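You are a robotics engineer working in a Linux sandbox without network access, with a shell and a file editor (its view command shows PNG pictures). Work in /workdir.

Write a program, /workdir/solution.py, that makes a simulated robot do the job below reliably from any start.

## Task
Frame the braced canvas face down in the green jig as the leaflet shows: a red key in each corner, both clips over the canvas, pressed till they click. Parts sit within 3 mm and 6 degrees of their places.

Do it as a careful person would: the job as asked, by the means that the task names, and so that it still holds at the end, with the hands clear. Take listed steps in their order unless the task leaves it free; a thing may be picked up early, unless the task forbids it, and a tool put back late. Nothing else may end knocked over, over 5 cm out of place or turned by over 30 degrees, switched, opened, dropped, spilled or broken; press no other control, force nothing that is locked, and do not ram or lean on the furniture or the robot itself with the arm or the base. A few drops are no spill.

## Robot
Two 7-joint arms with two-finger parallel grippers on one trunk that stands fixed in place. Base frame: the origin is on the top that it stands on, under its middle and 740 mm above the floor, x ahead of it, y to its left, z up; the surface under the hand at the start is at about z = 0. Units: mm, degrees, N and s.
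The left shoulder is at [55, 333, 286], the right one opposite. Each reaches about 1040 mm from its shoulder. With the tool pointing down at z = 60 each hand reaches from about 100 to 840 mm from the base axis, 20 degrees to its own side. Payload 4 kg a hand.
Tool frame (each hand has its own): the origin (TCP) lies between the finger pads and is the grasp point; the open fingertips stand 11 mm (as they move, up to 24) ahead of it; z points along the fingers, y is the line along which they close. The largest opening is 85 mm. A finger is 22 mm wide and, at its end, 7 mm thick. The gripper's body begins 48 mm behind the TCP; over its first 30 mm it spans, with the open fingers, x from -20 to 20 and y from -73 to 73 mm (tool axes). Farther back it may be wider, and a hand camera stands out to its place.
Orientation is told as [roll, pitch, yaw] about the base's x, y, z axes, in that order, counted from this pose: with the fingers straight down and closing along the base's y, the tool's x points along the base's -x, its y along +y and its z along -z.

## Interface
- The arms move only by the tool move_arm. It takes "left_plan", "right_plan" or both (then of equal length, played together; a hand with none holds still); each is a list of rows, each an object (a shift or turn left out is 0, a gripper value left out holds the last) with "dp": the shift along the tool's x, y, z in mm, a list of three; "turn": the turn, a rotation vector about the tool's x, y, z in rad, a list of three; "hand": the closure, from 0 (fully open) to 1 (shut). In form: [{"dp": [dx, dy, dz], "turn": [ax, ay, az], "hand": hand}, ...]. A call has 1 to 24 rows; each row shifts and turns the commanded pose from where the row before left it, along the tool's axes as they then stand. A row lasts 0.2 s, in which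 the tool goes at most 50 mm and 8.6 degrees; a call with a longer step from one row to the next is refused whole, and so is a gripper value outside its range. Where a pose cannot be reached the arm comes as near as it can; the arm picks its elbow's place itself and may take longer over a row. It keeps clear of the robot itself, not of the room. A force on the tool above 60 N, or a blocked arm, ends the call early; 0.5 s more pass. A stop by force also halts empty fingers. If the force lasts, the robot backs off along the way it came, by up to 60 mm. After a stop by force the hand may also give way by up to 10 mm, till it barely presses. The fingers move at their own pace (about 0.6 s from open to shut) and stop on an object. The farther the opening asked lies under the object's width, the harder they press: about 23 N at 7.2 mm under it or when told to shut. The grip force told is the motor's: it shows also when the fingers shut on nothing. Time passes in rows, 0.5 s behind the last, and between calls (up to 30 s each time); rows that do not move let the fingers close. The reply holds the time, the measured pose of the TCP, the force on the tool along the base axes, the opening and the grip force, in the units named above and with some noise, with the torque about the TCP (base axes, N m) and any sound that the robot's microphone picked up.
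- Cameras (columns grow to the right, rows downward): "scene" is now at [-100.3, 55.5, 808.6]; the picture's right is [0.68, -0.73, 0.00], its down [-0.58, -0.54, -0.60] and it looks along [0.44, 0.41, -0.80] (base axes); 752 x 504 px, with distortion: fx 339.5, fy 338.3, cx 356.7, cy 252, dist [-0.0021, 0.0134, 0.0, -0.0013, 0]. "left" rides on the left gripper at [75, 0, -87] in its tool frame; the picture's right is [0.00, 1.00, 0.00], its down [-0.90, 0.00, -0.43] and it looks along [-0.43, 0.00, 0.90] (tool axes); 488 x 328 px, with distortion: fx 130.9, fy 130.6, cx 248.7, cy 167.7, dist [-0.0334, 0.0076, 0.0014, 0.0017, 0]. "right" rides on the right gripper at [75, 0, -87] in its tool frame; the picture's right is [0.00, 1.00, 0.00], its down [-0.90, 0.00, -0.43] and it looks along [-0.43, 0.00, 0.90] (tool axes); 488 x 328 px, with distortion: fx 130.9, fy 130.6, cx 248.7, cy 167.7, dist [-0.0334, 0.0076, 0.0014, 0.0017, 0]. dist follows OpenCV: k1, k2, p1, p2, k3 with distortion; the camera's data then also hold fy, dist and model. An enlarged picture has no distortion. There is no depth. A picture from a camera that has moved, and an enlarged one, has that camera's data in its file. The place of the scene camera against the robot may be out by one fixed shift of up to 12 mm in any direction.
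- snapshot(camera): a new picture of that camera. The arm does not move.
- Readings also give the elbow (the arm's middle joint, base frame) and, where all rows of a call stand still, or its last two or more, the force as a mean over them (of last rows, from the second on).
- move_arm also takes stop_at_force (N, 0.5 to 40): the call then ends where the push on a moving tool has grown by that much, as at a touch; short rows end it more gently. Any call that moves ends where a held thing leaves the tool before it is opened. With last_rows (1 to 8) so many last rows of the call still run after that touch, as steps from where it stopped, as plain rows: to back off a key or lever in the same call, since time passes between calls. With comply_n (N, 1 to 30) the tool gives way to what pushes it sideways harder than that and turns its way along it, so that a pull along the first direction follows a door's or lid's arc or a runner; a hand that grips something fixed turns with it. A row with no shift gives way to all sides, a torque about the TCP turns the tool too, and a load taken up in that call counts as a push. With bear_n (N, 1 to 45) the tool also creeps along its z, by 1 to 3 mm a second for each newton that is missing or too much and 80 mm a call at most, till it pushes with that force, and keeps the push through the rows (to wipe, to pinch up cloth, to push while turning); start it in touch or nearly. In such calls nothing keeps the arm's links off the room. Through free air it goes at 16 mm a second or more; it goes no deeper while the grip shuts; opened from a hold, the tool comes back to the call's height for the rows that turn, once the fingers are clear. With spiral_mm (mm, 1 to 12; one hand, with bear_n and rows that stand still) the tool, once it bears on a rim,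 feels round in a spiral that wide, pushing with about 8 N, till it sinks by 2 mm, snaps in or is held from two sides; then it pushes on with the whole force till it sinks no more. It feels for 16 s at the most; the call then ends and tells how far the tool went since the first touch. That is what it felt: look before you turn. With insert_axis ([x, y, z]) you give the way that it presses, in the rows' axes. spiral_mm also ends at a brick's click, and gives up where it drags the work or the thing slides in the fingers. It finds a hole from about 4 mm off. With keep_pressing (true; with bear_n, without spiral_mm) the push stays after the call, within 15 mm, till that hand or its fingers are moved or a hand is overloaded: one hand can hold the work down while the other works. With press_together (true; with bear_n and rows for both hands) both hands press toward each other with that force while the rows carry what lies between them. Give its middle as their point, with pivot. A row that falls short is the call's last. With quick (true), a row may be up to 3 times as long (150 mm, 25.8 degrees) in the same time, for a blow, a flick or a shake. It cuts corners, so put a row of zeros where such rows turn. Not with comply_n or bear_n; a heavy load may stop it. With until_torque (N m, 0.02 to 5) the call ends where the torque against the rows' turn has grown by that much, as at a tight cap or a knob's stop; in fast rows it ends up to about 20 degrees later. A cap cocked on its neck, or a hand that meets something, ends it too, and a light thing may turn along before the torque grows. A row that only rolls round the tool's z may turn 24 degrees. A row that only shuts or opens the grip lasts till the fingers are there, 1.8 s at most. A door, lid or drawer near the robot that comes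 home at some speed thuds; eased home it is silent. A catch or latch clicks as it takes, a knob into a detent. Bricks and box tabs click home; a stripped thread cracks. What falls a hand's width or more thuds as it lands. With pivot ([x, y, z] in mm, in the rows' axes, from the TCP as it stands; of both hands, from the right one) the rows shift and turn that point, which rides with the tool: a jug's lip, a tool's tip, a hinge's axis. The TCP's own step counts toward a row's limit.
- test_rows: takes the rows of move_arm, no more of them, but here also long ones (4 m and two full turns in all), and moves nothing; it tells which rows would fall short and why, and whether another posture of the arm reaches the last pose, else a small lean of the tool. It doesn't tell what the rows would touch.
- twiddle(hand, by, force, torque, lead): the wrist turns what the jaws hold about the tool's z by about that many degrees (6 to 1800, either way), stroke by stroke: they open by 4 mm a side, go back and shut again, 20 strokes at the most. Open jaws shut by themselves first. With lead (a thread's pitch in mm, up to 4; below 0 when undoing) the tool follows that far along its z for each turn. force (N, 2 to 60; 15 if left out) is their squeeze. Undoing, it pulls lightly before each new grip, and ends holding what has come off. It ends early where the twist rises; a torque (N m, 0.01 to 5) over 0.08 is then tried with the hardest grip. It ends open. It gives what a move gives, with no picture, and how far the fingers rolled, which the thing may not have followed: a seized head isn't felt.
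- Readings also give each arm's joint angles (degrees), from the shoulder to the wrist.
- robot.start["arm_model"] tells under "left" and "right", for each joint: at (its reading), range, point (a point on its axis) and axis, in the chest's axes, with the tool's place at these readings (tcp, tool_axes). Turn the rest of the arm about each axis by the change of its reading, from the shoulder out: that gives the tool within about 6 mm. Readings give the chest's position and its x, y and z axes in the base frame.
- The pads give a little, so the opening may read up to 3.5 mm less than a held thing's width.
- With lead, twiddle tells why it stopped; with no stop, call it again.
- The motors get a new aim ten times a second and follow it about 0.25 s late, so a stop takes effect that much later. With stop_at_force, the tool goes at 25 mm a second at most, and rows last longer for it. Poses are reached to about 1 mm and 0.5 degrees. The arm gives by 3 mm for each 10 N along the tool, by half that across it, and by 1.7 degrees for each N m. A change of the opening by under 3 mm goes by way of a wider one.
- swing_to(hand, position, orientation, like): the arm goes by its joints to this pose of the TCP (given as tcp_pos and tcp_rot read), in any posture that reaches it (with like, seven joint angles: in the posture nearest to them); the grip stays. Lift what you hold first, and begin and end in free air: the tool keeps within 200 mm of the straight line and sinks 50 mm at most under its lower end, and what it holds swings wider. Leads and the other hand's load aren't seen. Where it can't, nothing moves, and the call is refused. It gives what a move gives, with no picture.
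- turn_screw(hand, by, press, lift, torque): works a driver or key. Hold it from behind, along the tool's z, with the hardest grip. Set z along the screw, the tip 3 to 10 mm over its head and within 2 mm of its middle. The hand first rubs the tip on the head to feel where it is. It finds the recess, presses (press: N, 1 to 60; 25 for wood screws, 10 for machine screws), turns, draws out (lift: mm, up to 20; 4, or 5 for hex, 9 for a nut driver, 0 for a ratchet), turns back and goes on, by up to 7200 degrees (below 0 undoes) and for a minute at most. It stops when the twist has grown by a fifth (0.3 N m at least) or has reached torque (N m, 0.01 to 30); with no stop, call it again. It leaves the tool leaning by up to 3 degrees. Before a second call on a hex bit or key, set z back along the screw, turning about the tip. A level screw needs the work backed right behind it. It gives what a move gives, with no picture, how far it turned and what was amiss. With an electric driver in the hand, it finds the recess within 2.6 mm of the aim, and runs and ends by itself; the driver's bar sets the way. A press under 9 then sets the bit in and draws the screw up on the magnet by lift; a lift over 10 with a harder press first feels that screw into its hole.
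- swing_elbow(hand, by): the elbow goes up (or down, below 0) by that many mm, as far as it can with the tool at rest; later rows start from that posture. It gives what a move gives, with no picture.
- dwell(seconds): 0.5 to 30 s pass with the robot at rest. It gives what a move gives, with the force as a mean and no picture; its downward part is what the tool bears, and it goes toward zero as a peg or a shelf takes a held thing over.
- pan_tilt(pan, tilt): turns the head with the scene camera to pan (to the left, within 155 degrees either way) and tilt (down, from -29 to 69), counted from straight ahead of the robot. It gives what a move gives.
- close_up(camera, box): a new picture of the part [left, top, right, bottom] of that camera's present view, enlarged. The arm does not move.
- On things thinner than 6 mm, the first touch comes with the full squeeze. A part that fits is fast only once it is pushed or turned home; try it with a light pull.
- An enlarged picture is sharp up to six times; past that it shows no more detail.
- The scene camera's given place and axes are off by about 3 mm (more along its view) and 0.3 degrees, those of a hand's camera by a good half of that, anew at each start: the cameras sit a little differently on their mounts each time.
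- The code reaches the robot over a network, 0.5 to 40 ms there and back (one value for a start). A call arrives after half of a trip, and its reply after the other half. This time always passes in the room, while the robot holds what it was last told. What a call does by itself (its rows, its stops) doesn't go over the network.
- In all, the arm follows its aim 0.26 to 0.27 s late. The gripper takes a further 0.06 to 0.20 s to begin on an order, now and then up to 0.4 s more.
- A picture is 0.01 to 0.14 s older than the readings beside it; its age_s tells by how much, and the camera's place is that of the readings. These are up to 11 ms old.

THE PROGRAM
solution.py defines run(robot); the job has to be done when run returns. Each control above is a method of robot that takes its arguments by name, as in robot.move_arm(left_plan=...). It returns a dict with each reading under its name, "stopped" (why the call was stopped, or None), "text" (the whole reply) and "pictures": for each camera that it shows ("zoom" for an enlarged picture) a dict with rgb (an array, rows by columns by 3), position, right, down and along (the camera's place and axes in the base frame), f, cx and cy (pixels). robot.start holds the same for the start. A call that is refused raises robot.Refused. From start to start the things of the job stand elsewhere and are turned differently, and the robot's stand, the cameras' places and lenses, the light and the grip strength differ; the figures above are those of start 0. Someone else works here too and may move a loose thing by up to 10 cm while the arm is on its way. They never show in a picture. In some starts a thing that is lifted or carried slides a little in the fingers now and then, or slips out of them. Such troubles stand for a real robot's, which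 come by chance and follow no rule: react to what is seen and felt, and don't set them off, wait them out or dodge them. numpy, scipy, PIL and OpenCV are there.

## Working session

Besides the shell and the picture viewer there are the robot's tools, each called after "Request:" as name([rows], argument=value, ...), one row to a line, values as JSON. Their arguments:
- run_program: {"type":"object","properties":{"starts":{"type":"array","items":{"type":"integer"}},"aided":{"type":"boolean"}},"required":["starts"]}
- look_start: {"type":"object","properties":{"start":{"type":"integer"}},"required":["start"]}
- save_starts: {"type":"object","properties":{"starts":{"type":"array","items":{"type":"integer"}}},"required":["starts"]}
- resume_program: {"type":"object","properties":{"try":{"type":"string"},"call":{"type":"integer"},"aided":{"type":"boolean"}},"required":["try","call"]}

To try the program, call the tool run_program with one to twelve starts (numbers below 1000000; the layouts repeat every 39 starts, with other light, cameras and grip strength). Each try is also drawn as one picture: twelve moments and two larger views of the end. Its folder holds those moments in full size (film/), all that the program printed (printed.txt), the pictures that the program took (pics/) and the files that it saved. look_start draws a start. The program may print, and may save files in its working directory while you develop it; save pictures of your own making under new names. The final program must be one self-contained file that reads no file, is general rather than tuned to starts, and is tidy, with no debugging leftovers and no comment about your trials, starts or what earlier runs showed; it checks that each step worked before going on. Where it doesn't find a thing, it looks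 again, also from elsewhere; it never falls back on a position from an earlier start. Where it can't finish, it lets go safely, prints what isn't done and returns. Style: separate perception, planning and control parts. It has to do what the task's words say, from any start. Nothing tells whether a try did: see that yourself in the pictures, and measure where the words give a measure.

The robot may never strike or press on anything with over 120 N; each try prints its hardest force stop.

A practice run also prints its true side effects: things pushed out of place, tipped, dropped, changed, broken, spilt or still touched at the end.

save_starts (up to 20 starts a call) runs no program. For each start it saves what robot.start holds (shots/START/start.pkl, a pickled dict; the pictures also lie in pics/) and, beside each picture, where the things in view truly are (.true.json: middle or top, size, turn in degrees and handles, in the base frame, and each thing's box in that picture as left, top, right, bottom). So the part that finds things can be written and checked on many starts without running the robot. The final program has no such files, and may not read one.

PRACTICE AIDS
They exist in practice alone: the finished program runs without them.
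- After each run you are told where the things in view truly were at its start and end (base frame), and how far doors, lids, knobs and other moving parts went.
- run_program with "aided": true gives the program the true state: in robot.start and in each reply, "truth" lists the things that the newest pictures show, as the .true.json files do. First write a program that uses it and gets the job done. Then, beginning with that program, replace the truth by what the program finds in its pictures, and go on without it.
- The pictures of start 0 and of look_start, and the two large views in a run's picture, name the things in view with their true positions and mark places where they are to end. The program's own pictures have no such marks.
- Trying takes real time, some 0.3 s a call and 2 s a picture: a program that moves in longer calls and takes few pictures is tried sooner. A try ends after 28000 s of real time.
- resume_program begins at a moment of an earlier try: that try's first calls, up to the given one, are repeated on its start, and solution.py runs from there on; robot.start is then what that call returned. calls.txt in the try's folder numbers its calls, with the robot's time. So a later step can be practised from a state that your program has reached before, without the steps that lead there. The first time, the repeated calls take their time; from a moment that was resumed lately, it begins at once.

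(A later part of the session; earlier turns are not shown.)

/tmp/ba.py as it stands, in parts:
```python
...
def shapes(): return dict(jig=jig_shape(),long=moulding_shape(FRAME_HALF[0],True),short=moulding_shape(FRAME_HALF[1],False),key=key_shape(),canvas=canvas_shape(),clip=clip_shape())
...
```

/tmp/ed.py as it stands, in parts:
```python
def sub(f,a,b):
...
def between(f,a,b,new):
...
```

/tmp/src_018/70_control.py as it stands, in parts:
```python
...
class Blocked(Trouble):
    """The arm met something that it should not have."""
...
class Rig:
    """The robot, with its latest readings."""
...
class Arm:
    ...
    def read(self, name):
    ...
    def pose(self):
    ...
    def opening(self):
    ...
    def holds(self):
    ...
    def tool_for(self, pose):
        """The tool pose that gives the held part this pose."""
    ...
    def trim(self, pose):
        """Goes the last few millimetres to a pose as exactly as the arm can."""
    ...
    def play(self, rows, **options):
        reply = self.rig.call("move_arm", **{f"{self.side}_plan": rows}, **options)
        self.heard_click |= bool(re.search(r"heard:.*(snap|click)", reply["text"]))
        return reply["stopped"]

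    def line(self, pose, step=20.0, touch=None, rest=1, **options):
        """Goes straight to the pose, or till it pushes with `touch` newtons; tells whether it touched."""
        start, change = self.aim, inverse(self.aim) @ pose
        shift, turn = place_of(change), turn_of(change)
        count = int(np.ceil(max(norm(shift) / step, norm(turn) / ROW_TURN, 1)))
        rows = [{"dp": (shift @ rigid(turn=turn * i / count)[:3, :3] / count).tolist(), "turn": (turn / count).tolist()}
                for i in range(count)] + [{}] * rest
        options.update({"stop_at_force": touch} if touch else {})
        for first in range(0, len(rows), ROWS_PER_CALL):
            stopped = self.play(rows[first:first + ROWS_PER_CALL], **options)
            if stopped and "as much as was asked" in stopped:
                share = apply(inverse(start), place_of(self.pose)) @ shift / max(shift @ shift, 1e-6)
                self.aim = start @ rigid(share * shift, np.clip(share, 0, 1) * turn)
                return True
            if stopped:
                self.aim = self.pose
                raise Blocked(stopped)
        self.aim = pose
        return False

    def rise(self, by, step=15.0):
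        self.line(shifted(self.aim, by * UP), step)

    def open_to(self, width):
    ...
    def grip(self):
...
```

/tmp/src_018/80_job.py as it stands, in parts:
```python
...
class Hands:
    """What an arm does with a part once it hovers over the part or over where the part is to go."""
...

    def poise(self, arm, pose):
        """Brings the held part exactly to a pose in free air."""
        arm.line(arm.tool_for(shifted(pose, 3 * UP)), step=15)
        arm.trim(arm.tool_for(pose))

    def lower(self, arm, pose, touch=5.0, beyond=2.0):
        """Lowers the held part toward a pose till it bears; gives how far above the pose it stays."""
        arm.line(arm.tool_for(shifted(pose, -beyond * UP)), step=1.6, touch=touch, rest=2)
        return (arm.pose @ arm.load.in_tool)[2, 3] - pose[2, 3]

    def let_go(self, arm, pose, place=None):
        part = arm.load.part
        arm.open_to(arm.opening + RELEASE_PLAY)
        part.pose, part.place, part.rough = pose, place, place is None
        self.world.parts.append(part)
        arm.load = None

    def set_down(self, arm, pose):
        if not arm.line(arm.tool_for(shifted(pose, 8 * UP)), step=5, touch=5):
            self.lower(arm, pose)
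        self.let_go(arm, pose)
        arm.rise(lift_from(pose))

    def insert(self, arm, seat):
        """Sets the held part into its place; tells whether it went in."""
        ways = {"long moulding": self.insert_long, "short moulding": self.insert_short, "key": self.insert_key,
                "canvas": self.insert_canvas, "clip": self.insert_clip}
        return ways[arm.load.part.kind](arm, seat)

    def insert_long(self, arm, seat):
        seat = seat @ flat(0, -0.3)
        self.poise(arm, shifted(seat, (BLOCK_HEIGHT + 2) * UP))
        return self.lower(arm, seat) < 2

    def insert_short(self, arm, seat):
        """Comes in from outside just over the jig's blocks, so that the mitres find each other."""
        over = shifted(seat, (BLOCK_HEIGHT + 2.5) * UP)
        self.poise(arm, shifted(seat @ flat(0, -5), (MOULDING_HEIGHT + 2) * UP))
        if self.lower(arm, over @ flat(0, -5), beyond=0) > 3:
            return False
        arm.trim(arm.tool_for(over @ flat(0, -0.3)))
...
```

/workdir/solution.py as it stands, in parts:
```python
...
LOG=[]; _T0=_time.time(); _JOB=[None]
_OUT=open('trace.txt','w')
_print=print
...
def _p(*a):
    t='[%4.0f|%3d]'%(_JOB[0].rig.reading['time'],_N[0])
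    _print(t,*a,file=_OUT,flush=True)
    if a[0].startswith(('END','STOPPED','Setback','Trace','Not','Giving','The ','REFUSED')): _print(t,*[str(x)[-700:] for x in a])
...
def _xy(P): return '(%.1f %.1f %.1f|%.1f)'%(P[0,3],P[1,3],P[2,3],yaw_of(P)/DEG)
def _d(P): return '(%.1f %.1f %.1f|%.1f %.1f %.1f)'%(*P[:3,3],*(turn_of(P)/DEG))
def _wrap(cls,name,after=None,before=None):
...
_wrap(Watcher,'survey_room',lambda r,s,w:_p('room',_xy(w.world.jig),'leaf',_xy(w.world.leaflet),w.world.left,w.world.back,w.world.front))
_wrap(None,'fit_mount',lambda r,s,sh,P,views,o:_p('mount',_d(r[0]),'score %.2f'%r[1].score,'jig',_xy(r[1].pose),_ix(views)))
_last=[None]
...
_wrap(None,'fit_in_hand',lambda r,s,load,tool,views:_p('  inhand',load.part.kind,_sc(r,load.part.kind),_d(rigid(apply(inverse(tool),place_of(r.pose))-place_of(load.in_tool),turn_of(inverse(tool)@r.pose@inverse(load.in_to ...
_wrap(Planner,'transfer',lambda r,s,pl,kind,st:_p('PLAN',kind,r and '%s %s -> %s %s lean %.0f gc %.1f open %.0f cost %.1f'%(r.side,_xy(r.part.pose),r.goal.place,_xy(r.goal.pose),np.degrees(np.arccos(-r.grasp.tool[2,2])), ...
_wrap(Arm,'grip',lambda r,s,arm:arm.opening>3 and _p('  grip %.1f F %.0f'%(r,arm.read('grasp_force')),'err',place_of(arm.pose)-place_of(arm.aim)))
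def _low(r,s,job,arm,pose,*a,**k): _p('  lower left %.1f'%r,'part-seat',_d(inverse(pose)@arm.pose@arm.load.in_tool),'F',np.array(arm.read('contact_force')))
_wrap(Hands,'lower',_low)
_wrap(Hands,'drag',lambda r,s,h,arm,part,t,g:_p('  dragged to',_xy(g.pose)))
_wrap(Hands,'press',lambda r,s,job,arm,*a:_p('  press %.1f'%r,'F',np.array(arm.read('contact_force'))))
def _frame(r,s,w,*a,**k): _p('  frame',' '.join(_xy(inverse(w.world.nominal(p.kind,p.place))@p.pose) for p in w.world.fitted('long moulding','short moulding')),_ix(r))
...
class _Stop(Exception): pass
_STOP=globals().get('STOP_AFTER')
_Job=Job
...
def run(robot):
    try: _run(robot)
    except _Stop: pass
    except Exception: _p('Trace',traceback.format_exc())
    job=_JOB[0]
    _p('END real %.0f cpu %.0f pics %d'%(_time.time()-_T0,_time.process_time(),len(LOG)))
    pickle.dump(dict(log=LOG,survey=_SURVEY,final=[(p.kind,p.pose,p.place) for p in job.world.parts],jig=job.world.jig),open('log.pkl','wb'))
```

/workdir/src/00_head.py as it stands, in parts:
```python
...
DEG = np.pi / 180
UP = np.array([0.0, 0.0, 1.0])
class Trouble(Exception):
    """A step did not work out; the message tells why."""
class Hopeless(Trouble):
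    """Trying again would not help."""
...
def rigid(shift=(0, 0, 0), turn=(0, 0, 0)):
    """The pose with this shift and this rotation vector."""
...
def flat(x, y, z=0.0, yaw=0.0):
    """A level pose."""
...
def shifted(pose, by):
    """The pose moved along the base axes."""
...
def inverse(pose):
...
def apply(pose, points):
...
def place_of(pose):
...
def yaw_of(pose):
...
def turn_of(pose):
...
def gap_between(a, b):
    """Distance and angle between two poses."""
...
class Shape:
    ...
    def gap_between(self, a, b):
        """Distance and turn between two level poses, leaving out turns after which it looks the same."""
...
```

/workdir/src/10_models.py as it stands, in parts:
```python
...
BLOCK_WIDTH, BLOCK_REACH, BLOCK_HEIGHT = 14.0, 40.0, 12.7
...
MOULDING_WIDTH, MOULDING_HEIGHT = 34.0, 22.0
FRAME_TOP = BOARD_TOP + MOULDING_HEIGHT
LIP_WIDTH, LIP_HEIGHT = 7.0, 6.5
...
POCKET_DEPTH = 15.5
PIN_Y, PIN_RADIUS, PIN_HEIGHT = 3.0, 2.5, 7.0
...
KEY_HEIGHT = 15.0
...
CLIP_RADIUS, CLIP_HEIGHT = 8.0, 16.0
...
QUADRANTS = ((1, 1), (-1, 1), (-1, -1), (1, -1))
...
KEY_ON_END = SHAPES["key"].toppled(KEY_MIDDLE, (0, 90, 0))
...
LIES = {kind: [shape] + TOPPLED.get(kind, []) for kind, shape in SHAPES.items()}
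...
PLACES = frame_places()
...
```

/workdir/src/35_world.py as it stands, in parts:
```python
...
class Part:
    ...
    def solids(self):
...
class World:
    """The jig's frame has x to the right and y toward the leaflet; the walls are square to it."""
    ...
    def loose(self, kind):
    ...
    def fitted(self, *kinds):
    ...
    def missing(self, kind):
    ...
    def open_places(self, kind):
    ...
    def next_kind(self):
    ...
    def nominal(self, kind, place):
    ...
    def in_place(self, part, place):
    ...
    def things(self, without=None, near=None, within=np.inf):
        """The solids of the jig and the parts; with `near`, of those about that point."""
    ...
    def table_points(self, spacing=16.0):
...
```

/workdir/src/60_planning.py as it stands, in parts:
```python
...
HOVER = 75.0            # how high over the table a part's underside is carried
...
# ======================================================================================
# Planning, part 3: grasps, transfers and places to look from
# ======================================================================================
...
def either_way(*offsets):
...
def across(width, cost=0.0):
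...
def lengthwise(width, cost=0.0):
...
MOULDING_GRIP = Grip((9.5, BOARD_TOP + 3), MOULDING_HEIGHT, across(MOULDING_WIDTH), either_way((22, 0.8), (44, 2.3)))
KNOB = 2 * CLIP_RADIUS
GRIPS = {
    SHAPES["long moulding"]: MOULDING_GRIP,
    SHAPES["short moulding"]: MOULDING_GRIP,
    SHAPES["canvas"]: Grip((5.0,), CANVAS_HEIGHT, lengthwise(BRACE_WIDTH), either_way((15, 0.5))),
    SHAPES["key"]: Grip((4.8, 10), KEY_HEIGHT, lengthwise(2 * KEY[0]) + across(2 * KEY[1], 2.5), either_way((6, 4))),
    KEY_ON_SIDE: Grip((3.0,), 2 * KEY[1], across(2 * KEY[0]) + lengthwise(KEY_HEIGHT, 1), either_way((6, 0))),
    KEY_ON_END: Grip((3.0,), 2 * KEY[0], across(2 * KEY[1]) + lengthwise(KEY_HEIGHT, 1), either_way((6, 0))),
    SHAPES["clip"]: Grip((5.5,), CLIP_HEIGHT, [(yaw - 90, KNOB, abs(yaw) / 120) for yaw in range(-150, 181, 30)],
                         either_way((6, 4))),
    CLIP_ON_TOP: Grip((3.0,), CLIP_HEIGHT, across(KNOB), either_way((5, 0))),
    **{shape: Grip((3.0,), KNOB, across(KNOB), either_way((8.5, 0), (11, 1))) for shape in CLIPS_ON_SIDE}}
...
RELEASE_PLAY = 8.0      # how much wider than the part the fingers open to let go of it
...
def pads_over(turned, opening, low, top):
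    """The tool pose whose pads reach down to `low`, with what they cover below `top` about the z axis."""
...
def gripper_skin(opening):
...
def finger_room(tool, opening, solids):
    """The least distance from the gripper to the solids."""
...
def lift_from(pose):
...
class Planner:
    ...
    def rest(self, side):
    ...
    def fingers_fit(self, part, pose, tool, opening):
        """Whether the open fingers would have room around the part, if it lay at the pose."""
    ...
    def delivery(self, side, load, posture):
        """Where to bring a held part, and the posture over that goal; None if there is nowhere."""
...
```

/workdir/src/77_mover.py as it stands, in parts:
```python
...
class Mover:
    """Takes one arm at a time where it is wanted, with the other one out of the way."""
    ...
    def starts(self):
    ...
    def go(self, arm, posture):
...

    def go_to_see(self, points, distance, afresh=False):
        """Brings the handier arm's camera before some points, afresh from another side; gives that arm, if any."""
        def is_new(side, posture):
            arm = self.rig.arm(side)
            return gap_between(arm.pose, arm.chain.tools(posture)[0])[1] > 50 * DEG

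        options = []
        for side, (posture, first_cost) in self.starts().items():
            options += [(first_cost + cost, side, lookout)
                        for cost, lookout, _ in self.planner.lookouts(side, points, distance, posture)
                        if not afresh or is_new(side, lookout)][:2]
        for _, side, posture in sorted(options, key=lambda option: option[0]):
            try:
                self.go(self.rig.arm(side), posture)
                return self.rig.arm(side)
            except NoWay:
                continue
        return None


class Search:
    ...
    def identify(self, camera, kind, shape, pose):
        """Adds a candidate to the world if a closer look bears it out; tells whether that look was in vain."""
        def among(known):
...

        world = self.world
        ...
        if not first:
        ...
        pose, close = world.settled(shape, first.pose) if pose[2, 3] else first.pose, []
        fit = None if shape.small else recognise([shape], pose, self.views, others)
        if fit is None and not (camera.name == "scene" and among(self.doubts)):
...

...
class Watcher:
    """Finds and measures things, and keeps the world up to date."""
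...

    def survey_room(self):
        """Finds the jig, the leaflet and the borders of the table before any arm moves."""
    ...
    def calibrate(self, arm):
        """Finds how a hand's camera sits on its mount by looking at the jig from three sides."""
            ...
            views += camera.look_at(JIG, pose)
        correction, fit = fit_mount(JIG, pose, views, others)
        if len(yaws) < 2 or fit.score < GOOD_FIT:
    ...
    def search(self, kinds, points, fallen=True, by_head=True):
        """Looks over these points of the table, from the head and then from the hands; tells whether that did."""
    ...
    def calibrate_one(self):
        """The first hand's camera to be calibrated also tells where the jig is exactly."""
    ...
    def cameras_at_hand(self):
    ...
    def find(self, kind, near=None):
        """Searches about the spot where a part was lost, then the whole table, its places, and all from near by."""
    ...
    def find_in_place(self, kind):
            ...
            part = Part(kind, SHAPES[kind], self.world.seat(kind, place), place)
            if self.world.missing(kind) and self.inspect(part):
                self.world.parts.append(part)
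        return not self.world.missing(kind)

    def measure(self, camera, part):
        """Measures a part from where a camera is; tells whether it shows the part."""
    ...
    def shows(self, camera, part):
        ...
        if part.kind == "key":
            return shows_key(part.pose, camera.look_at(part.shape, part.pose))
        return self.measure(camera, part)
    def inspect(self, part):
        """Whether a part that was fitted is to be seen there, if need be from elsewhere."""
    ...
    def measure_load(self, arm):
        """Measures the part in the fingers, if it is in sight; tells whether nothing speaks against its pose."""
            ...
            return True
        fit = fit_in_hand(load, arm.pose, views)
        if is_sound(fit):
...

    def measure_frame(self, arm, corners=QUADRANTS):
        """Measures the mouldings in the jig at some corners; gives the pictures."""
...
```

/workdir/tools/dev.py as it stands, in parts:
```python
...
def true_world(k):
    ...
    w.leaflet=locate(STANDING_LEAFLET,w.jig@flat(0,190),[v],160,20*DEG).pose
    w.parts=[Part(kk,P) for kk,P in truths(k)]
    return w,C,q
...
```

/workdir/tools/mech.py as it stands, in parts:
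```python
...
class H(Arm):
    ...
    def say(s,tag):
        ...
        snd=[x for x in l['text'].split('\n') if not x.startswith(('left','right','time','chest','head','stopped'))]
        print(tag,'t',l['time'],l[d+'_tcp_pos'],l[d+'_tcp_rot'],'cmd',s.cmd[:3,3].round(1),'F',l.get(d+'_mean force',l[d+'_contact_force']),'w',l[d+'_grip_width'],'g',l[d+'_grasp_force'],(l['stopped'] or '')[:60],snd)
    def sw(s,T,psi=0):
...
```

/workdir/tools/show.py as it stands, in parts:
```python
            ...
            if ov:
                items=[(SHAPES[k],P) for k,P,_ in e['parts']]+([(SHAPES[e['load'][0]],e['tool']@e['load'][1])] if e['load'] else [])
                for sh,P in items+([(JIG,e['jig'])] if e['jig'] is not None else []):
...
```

```bash
cd /workdir; cat > /tmp/e5.py <<'E'
exec(open('/tmp/ed.py').read())
P='src/60_planning.py'
sub(P,'''lengthwise(KEY_HEIGHT, 1), either_way((6, 0))),
    KEY_ON_END''','''lengthwise(KEY_HEIGHT, 1), TO_CAMERA),
    KEY_ON_END''')
sub(P,'''lengthwise(KEY_HEIGHT, 1), either_way((6, 0))),''','''lengthwise(KEY_HEIGHT, 1), TO_CAMERA),''')
sub(P,'''across(KNOB), either_way((5, 0))),''','''across(KNOB), TO_CAMERA),''')
sub(P,'''KNOB = 2 * CLIP_RADIUS
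''','''KNOB = 2 * CLIP_RADIUS
TO_CAMERA = [(-4, 0), (2, 1)]       # offsets that keep the pads off the table when a part is turned up
''')
V='src/77_mover.py'
sub(V,'''            if self.world.missing(kind) and self.inspect(part):
                self.world.parts.append(part)
''','''            if self.world.missing(kind) and self.inspect(part):
                self.world.parts.append(replace(part, place=None))
''')
J='src/80_job.py'
between(J,'    def poise(self',None,'''    def poise(self, arm, pose):
        """Brings the held part exactly to a pose in free air; tells whether the way there was free."""
        if arm.line(arm.tool_for(shifted(pose, 3 * UP)), step=5, touch=8):
            return False
        arm.trim(arm.tool_for(pose))
        return True

    def lower(self, arm, pose, touch, beyond):
        """Lowers the held part toward a pose and beyond, till it bears; gives how far above the pose it stays."""
        arm.line(arm.tool_for(shifted(pose, -beyond * UP)), step=1.6, touch=touch, rest=2)
        return (arm.pose @ arm.load.in_tool)[2, 3] - pose[2, 3]

    def let_go(self, arm, pose, place=None):
        part = arm.load.part
        arm.open_to(arm.opening + RELEASE_PLAY)
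        part.pose, part.place, part.rough = pose, place, place is None
        self.world.parts.append(part)
        arm.load = None

    def set_down(self, arm, pose):
        if not arm.line(arm.tool_for(shifted(pose, 12 * UP)), step=5, touch=5):
            self.lower(arm, pose, 6, pose[2, 3] + 10)
        self.let_go(arm, pose)
        arm.rise(lift_from(pose))

    def insert(self, arm, seat):
        """Sets the held part into its place; tells whether it went in."""
        ways = {"long moulding": self.insert_long, "short moulding": self.insert_short, "key": self.insert_key,
                "canvas": self.insert_canvas, "clip": self.insert_clip}
        return ways[arm.load.part.kind](arm, seat)

    def insert_long(self, arm, seat):
        seat = seat @ flat(0, -0.3)
        return self.poise(arm, shifted(seat, (BLOCK_HEIGHT + 2) * UP)) and self.lower(arm, seat, 14, 7) < 3

    def insert_short(self, arm, seat):
        """Comes in from outside just over the jig's blocks, so that the mitres find each other."""
        seat = seat @ flat(0, -0.3)
        over = shifted(seat, (BLOCK_HEIGHT + 2.5) * UP)
        outside = over @ flat(0, -5)
        if not self.poise(arm, shifted(outside, 9 * UP)) or self.lower(arm, outside, 6, 0) > 3:
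            return False
        arm.trim(arm.tool_for(over))
        return self.lower(arm, seat, 14, 7) < 3

    def insert_key(self, arm, seat):
        """Takes a key into its pockets till the fingertips meet the frame."""
        tips = apply(arm.tool_for(seat), gripper_skin(round(arm.opening)))[:, 2].min()
        end = shifted(seat, (FRAME_TOP - tips) * UP)
        return self.poise(arm, shifted(seat, (POCKET_DEPTH + 1.5) * UP)) and self.lower(arm, end, 10, 5) < 1.8

    def insert_canvas(self, arm, seat):
        """If the canvas catches on the frame, the hand feels around for the opening."""
        depth = MOULDING_HEIGHT - LIP_HEIGHT
        if not self.poise(arm, shifted(seat, (depth + 1.5) * UP)):
            return False
        return self.lower(arm, seat, 7, 7) < 3 or self.feel_in(arm, seat, 8) < 3

    def insert_clip(self, arm, seat):
        arm.heard_click = False
        if not self.poise(arm, shifted(seat, (PIN_HEIGHT + 1.5) * UP)):
            return False
        return self.lower(arm, seat, 12, 6) < 2 or arm.heard_click

    def feel_in(self, arm, seat, force):
        """Bears down on the held part and feels round till it sinks; gives how far above its place it stays."""
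        arm.spiral(force, 4)
        return (arm.pose @ arm.load.in_tool)[2, 3] - seat[2, 3]

    def press(self, arm, point, force):
        """Presses down on a point with the closed fingertips; gives how far above it they stay."""
        tool = shifted(pads_over(rigid(turn=turn_of(arm.aim)), 0, 0, 0.5), point)
        arm.line(shifted(arm.aim, max(tool[2, 3] + 16 - arm.aim[2, 3], 0) * UP))
        arm.grip()
        arm.line(shifted(tool, 13 * UP), rest=0)
        arm.line(shifted(tool, -(force / 3 + 2) * UP), step=2.5, touch=force, rest=2)
        return arm.pose[2, 3] - tool[2, 3]

    def press_home(self, arm, part):
        """Presses a key down flush, or a clip till it clicks; gives by how much it still stands proud."""
        top, proud = apply(part.pose, GRIPS[part.shape].top * UP), 0.0
        for force in {"key": (8, 25, 38), "clip": (25, 38)}.get(part.kind, ()):
            if part.kind == "clip" and arm.heard_click:
                return 0.0
            proud = self.press(arm, top, force)
            if proud < PROUD:
                break
        return proud


# ======================================================================================
# The job
# ======================================================================================

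PROUD = 2.0         # how far over its place a key or clip may stay
MOST_PARTS = 20     # counting those that have to be fitted again
MOST_STEPS = 50     # for one part
MOST_SETBACKS = 14


class Job:
    def __init__(self, robot):
        self.rig, self.world = Rig(robot), World()
        self.mover = Mover(self.rig, self.world)
        self.planner = self.mover.planner
        self.watcher = Watcher(self.rig, self.world, self.mover)
        self.hands = Hands(self.world)
        self.lost = None            # the kind of a part that is to be sought, and the spot where it was last
        self.in_doubt = False       # whether the mouldings may have been pushed about

    def work(self):
        self.watcher.survey_room()
        self.persist(self.take_stock)
        for _ in range(MOST_PARTS):
            self.persist(self.advance)
            if not self.world.next_kind():
                self.persist(self.review)
            if not self.world.next_kind():
                return

    def persist(self, step):
        """Repeats a step till it tells that it is done, making good what goes wrong on the way."""
        setbacks = 0
        for _ in range(MOST_STEPS):
            try:
                self.recover()
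                if step():
                    return
            except Trouble as trouble:
                setbacks += 1
                if setbacks > MOST_SETBACKS or isinstance(trouble, Hopeless):
                    raise
                print(f"Setback: {trouble}")
        raise Trouble("the work makes no headway")

    def recover(self):
        """Takes note of a part that has slipped out, and lifts the hands clear of the things."""
        for arm in self.rig.arms:
            if arm.load and not arm.holds():
                self.lost, arm.load = (arm.load.part.kind, place_of(arm.pose)), None
            if arm.pose[2, 3] < HOVER:
                arm.aim = arm.pose
                arm.rise(HOVER + 25 - arm.pose[2, 3])

    def take_stock(self):
        self.watcher.search(PLACES, self.world.table_points(), fallen=False)
        self.watcher.calibrate_one()
        return True

    def advance(self):
        """Does the next thing toward fitting one more part; tells whether that is done."""
        kind = self.world.next_kind()
        holder = next((arm for arm in self.rig.arms if arm.load), None)
        if holder:
            return self.deliver(holder)
        if self.lost:
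            lost, self.lost = self.lost, None
            self.watcher.find(*lost)
        elif self.in_doubt and not self.world.fitted("key"):
            self.review()
        elif kind and self.world.loose(kind):
            self.fetch(kind)
        elif kind and not self.watcher.find(kind) and not self.world.loose(kind):
            raise Hopeless(f"a {kind} is nowhere to be seen")
        return kind is None

    def forget(self, part):
        self.world.parts.remove(part)
        self.lost = part.kind, place_of(part.pose)

    def choose(self, kind):
        """The next transfer. Parts that have gone astray come first, as they may be in the way."""
        parts = self.world.loose(kind)
        for group in [[part] for part in parts if part.astray] + [[part for part in parts if not part.astray]]:
            transfer = group and self.planner.transfer(group, self.mover.starts())
            if transfer:
                return transfer
        raise Hopeless(f"no {kind} can be brought to its place")

    def fetch(self, kind):
        """Takes up a part, unless a look from above it calls for a new plan."""
        transfer = self.choose(kind)
        arm, part, grasp = self.rig.arm(transfer.side), transfer.part, transfer.grasp
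        camera, shape, planned = self.watcher.cameras[arm], part.shape, part.pose
        if not camera.calibrated:
            self.watcher.calibrate(arm)
            return
        part.wear += 0.3
        self.mover.go(arm, transfer.posture)
        arm.open_to(grasp.opening)
        for other in self.world.parts:
            if other is not part and other.rough:
                if finger_room(planned @ grasp.tool, grasp.opening, other.solids()) < 15:
                    self.watcher.measure(camera, other)
        if not self.watcher.measure(camera, part):
            self.forget(part)
            raise Trouble(f"a {kind} is not where it was seen")
        distance, angle = gap_between(planned, part.pose)
        if part.shape is shape and distance < 20 and angle < 12 * DEG:
            if self.planner.fingers_fit(part, part.pose, grasp.tool, grasp.opening):
                (self.hands.pick if grasp.width else self.hands.drag)(arm, part, grasp, transfer.goal)

    def deliver(self, arm):
        """Brings the held part to its place or to a free spot; tells whether it is in its place."""
        load, part = arm.load, arm.load.part
        choice = self.planner.delivery(arm.side, load, arm.posture)
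        if choice is None:
            raise Hopeless(f"there is nowhere to put the {part.kind}")
        load.goal, posture = choice
        try:
            self.mover.go(arm, posture)
        except NoWay:
            load.goal = None
            raise
        known = self.watcher.measure_load(arm)
        if load.goal.place is None:
            self.hands.set_down(arm, load.goal.pose)
            if part.pose[2, 3] > 0:     # it was turned up, and has fallen the rest of the way
                self.forget(part)
            return False
        if not known:
            load.tries = 0
            raise Trouble(f"the {part.kind} does not sit in the fingers as it should")
        self.fit_in(arm, part, load.goal)
        return True

    def seat_for(self, arm, kind, goal):
        """The place of the held part, after a fresh look at the mouldings that it goes onto."""
        if kind in ("key", "clip"):
            x, y, _ = place_of(PLACES[kind][goal.place])
            self.watcher.measure_frame(arm, [(sx, sy) for sx, sy in QUADRANTS if sx * x >= -1 and sy * y > 0])
        seat = self.world.seat(kind, goal.place)
        return seat @ flat(0, 0, 0, np.pi * round(yaw_of(inverse(seat) @ goal.pose) / np.pi))

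    def fit_in(self, arm, part, goal):
        hover, seat = arm.aim, self.seat_for(arm, part.kind, goal)
        arm.load.tries -= 1
        if not self.hands.insert(arm, seat):
            self.in_doubt = True
            arm.rise(hover[2, 3] - arm.aim[2, 3])
            raise Trouble(f"a {part.kind} did not go into its place")
        self.in_doubt = False
        self.hands.let_go(arm, seat, goal.place)
        proud = self.hands.press_home(arm, part)
        arm.rise(hover[2, 3] - arm.aim[2, 3])
        if proud >= PROUD:
            part.pose, part.place, part.rough = shifted(seat, proud * UP), None, True
            raise Trouble(f"a {part.kind} stands {proud:.0f} mm proud of its place")
        self.check(part)
        if part.kind == "key" and not self.world.open_places("key"):
            self.mover.go_to_see(place_of(self.world.jig), 230)
            for camera in self.watcher.cameras_at_hand():
                self.watcher.measure_frame(camera.arm)

    def check(self, part):
        """Looks at a part that was fitted. If it is not in its place, it counts as lost or loose again."""
        if not self.watcher.inspect(part):
            self.forget(part)
            raise Trouble(f"a {part.kind} is not in its place")
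        if not self.world.in_place(part, part.place):
            part.place = None
            raise Trouble(f"a {part.kind} sits too far off its place")

    def review(self):
        """Looks over all that was fitted, but for mouldings that keys hold together."""
        self.mover.go_to_see(place_of(self.world.jig), 280)
        kinds = ("key", "canvas", "clip") if self.world.fitted("key") else PLACES
        for part in self.world.fitted(*kinds):
            self.check(part)
        self.in_doubt = False
        return True

    def wind_up(self):
        """Puts down what is still held, takes the hands clear, and tells what is not done."""
        for arm in self.rig.arms if self.world.back else ():
            try:
                self.recover()
                if arm.load:
                    arm.load.tries, arm.load.goal = 0, None
                    self.deliver(arm)
                self.mover.rest(arm)
            except Trouble as trouble:
                print(f"The {arm.side} arm stays where it is: {trouble}")
        left = [f"{len(self.world.open_places(kind))} x {kind}" for kind in PLACES if self.world.open_places(kind)]
        print(f"Not fitted: {', '.join(left)}" if left else "The frame is finished.")


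def run(robot):
    job = Job(robot)
    try:
        job.work()
    except Trouble as trouble:
        print(f"Giving up: {trouble}")
    job.wind_up()
''')
C='src/70_control.py'
sub(C,'''    def rise(self, by''','''    def spiral(self, force, width):
        """Bears straight down and feels round in a spiral till the tool sinks."""
        stopped = self.play([{}], bear_n=force, spiral_mm=width, insert_axis=(-UP @ self.aim[:3, :3]).tolist())
        self.aim = self.pose
        if stopped and not self.holds():
            raise Blocked(stopped)

    def rise(self, by''')
E
python3 /tmp/e5.py
cat > tools/debug.py <<'E'

# ---------------- development wrapper (never part of the final program) ----------------
import sys, pickle, time as _time, traceback
np.set_printoptions(suppress=True,precision=1,linewidth=200)
LOG=[]; _T0=_time.time(); _JOB=[None]
_OUT=open('trace.txt','w')
_print=print
_N=[0]
_NAME={s:k+('' if i==0 else str(i)) for k,l in LIES.items() for i,s in enumerate(l)}
def _p(*a):
    t='[%4.0f|%3d]'%(_JOB[0].rig.reading['time'],_N[0])
    _print(t,*a,file=_OUT,flush=True)
    if a[0].startswith(('END','Trace','Not','Giving','The ','REFUSED')): _print(t,*[str(x)[-700:] for x in a])
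print=_p
def _xy(P): return '(%.1f %.1f %.1f|%.1f%s)'%(P[0,3],P[1,3],P[2,3],yaw_of(P)/DEG,' t%.0f'%(np.arccos(P[2,2])/DEG) if P[2,2]<0.9999 else '')
def _d(P): return '(%.1f %.1f %.1f|%.1f %.1f %.1f)'%(*P[:3,3],*(turn_of(P)/DEG))
def _wrap(cls,name,after=None,before=None):
    f=getattr(cls,name) if cls else globals()[name]
    def g(*a,**k):
        s=before(*a,**k) if before else None
        r=f(*a,**k)
        if after: after(r,s,*a,**k)
        return r
    if cls: setattr(cls,name,g)
    else: globals()[name]=g
_call0=Rig.call
def _call(rig,control,**k):
    try: r=_call0(rig,control,**k)
    except NoWay as e:
        _p('REFUSED',str(e)); _p('  from',[a.posture/DEG for a in rig.arms],{n:np.array(v) for n,v in k.items() if 'plan' not in n}); raise
    _N[0]+=1
    if r.get('stopped') and 'as much as was asked' not in r['stopped']: _p('STOPPED',control,r['stopped'][:110],[place_of(a.pose) for a in rig.arms if a.pose[2,3]<500])
    if 'spiral_mm' in k: _p('  spiral',r['text'][:300].replace('\n',' | '))
    m=re.search(r'heard:.*',r.get('text',''))
    if m: _p('   ',m.group(0))
    return r
Rig.call=_call
def _zoom(v,s,cam,*a,**k):
    occ=[('B',o.centres,np.array(o.radii)) if isinstance(o,Balls) else ('S',o.corners,o.planes) for o in v.occluders]
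    arm=getattr(cam,'arm',None); v.idx=len(LOG)
    LOG.append(dict(png=cv2.imencode('.png',v.rgb)[1],f=v.focal,c=v.centre,pose=v.pose,occ=occ,cam=cam.name,n=_N[0],tool=arm.pose if arm else None,
        parts=[(_NAME[p.shape],p.pose,p.place) for p in cam.world.parts],jig=cam.world.jig,leaflet=cam.world.leaflet,b=(cam.world.left,cam.world.back,cam.world.front),load=(_NAME[arm.load.part.shape],arm.load.in_tool) if arm and arm.load else None))
_wrap(Camera,'zoom',_zoom)
def _ix(views): return [v.idx for v in views] if len(views)<5 else '%d..%d'%(views[0].idx,views[-1].idx)
_wrap(Watcher,'survey_room',lambda r,s,w:_p('room',_xy(w.world.jig),'leaf',_xy(w.world.leaflet),w.world.left,w.world.back,w.world.front,'dz %.1f'%w.head.correction[2,3]))
_wrap(None,'fit_mount',lambda r,s,sh,P,views,o:_p('mount',_d(r[0]),'score %.2f'%r[1].score,'jig',_xy(r[1].pose),_ix(views)))
_fits=[]
_wrap(None,'locate',lambda r,s,*a,**k:_fits.append(r))
def _sc(f): return '%.2f:'%f.score+' '.join('%.2f'%d for d in f.detail_scores)
def _rec(r,s,shapes,pose,views,*a,**k):
    if views:
        f=max(_fits,key=lambda f:f.score+0.03*(f.shape is shapes[0]))
        _p('  rec',_NAME[f.shape],'OK' if r else 'NO',_xy(f.pose),'d',_xy(inverse(pose)@f.pose),_sc(f),'alt '+' '.join('%.2f'%g.score for g in _fits if g is not f) if len(_fits)>1 else '',_ix(views))
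_wrap(None,'recognise',_rec,lambda *a,**k:_fits.clear())
_wrap(None,'shows_key',lambda r,s,P,views:_p('  key seen',r,_ix(views)))
_wrap(None,'fit_in_hand',lambda r,s,load,tool,views:_p('  inhand',_NAME[load.part.shape],_sc(r),_d(rigid(apply(inverse(tool),place_of(r.pose))-place_of(load.in_tool),turn_of(inverse(tool)@r.pose@inverse(load.in_tool)))),_ix(views)))
_wrap(Planner,'transfer',lambda r,s,pl,parts,st:_p('PLAN',_NAME[parts[0].shape],r and '%s %s -> %s %s lean %.0f gc %.1f open %.0f cost %.1f'%(r.side,_xy(r.part.pose),r.goal.place,_xy(r.goal.pose),np.degrees(np.arcsin(r.grasp.tool[2,0])),r.grasp.cost,r.grasp.opening,r.cost),'%.1fs'%(_time.process_time()-s)),lambda *a:_time.process_time())
_wrap(Arm,'grip',lambda r,s,arm:arm.opening>3 and _p('  grip %.1f F %.0f'%(r,arm.read('grasp_force')),'err',place_of(arm.pose)-place_of(arm.aim)))
def _low(r,s,job,arm,pose,*a,**k): _p('  lower left %.1f'%r,'part-seat',_d(inverse(pose)@arm.pose@arm.load.in_tool),'F',np.array(arm.read('contact_force')))
_wrap(Hands,'lower',_low); _wrap(Hands,'feel_in',_low)
_wrap(Hands,'poise',lambda r,s,*a:r or _p('  poise touched'))
_wrap(Hands,'drag',lambda r,s,h,arm,part,t,g:_p('  dragged to',_xy(g.pose)))
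_wrap(Hands,'press',lambda r,s,job,arm,*a:_p('  press %.1f'%r,'F',np.array(arm.read('contact_force'))))
def _frame(r,s,w,*a,**k): _p('  frame',' '.join(_xy(inverse(w.world.nominal(p.kind,p.place))@p.pose) for p in w.world.fitted('long moulding','short moulding')),_ix(r))
_wrap(Watcher,'measure_frame',_frame)
_wrap(Job,'check',lambda r,s,job,part:_p('FITTED',part.kind,part.place,_xy(inverse(job.world.nominal(part.kind,part.place))@part.pose),len(LOG)-1))
_wrap(Watcher,'search',lambda r,s,w,*a,**k:_p('FOUND',r,len(w.world.parts),'cpu %.0f'%(_time.process_time()-s)),lambda *a,**k:_time.process_time())
_wrap(Mover,'go_to_see',lambda r,s,m,pt,d,**k:_p('see',np.atleast_2d(pt).mean(0),len(pt),r and r.side,len(LOG)))
_wrap(Space,'route',lambda r,s,*a,**k:(r is None or len(r)>2 or _time.process_time()-s>2) and _p('  route',r and len(r),'%.1fs'%(_time.process_time()-s)),lambda *a,**k:_time.process_time())
class _Stop(Exception): pass
_STOP=globals().get('STOP_AFTER'); _LIMIT=globals().get('LIMIT',1500)
_Job=Job
class Job(_Job):
    def __init__(self,robot): _JOB[0]=self; super().__init__(robot)
    def advance(self):
        if _STOP and _STOP in ('survey',self.world.next_kind()) or self.rig.reading['time']>_LIMIT: raise _Stop()
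        return super().advance()
if 'HOOK' in globals(): exec(HOOK)
_run=run
def run(robot):
    try: _run(robot)
    except _Stop: pass
    except Exception: _p('Trace',traceback.format_exc())
    job=_JOB[0]
    _p('END real %.0f cpu %.0f pics %d'%(_time.time()-_T0,_time.process_time(),len(LOG)),'fitted',len(job.world.fitted(*PLACES)))
    pickle.dump(dict(log=LOG,final=[(_NAME[p.shape],p.pose,p.place) for p in job.world.parts],jig=job.world.jig),open('log.pkl','wb'))
E
sed -i 's/w.parts=\[Part(kk,P) for/w.parts=[Part(kk,SHAPES[kk],P) for/' tools/dev.py
cat >> tools/dev.py <<'E'
NAMED={k+('' if i==0 else str(i)):s for k,l in LIES.items() for i,s in enumerate(l)}
NAME={s:k for k,s in NAMED.items()}
def world_of(e):
    w=World(); w.jig,w.leaflet=e['jig'],e['leaflet']; w.left,w.back,w.front=e.get('b',(-600,445,-375))
    w.parts=[Part(k.rstrip('123'),NAMED[k],P,pl) for k,P,pl in e['parts']]
    return w
E
sed -i 's/SHAPES\[k\]/NAMED[k]/; s/SHAPES\[e\[/NAMED[e[/' tools/show.py; tools/build.sh "LIMIT=900"; cat /tmp/t9.py
```

```text
exec(open('/workdir/tools/dev.py').read())
for k in map(int,sys.argv[1:]):
    w,C,q=true_world(k); P=Planner(w,C); out=[]; t00=time.time()
    print('layout',k,'jig',w.jig[:2,3].round(),round(yaw_of(w.jig)/DEG),len(w.parts))
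    def go(side,end,load=None,opening=50):
        o='left' if side=='right' else 'right'; t0=time.time()
        r=Space(w,C[side],C[o].body(q[o]),opening,load).route(q[side],end,P.random)
        if r is None: pickle.dump((k,side,q[side],end,q[o],opening,[(p.kind,p.pose,p.place) for p in w.parts],load and (w.parts.index(load.part),load.in_tool)),open('/tmp/none_%d_%d.pkl'%(k,len(w.fitted(*PLACES))),'wb'))
        T=0 if r is None else sum(np.abs(a-b).max() for a,b in zip([q[side]]+r,r))/DEG/20
        q[side]=end; return ('NONE' if r is None else '%d/%.0fs'%(len(r),T))+('[%.1f]'%(time.time()-t0) if time.time()-t0>1 else '')
    print('  park',[ (go(s,P.rest(s)),round(q[s][0]/DEG)) for s in C]); cur=None
    for kind in PLACES:
        n=0
        while w.loose(kind) and n<8:
            n+=1; t0=time.time()
            tr=P.transfer(kind,{s:(q[s],0 if s==cur else 1) for s in C}); t1=time.time()-t0
            if tr is None: print('  ',kind,'NO PLAN',[p.pose[:2,3].round() for p in w.loose(kind)],w.open_places(kind),'%.1f'%t1); break
            pk=go(cur,P.rest(cur)) if cur not in (None,tr.side) else ''
            cur=tr.side; a=go(cur,tr.posture); load=Load(tr.part,tr.grasp,inverse(tr.grasp.tool),tr.goal)
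            g,put=P.delivery(cur,load,q[cur]); b=go(cur,put,load,tr.grasp.width) if tr.grasp.width else 'DRAG'
            lean=np.degrees(np.arccos(-tr.grasp.tool[2,2]))
            if tr.grasp.cost>3 or g.place is None or 'NONE' in a+b+pk or '[' in a+b+pk or t1>8 :
                print('  ',kind,tr.part.pose[:2,3].round(),cur,'->',g.place,g.pose[:2,3].round(),'lean %.0f gc %.1f cost %.1f'%(lean,tr.grasp.cost,tr.cost),pk,a,b,'t %.1f'%t1)
            tr.part.pose=g.pose; tr.part.place=g.place
    print('  total %.0f s'%(time.time()-t00))
```

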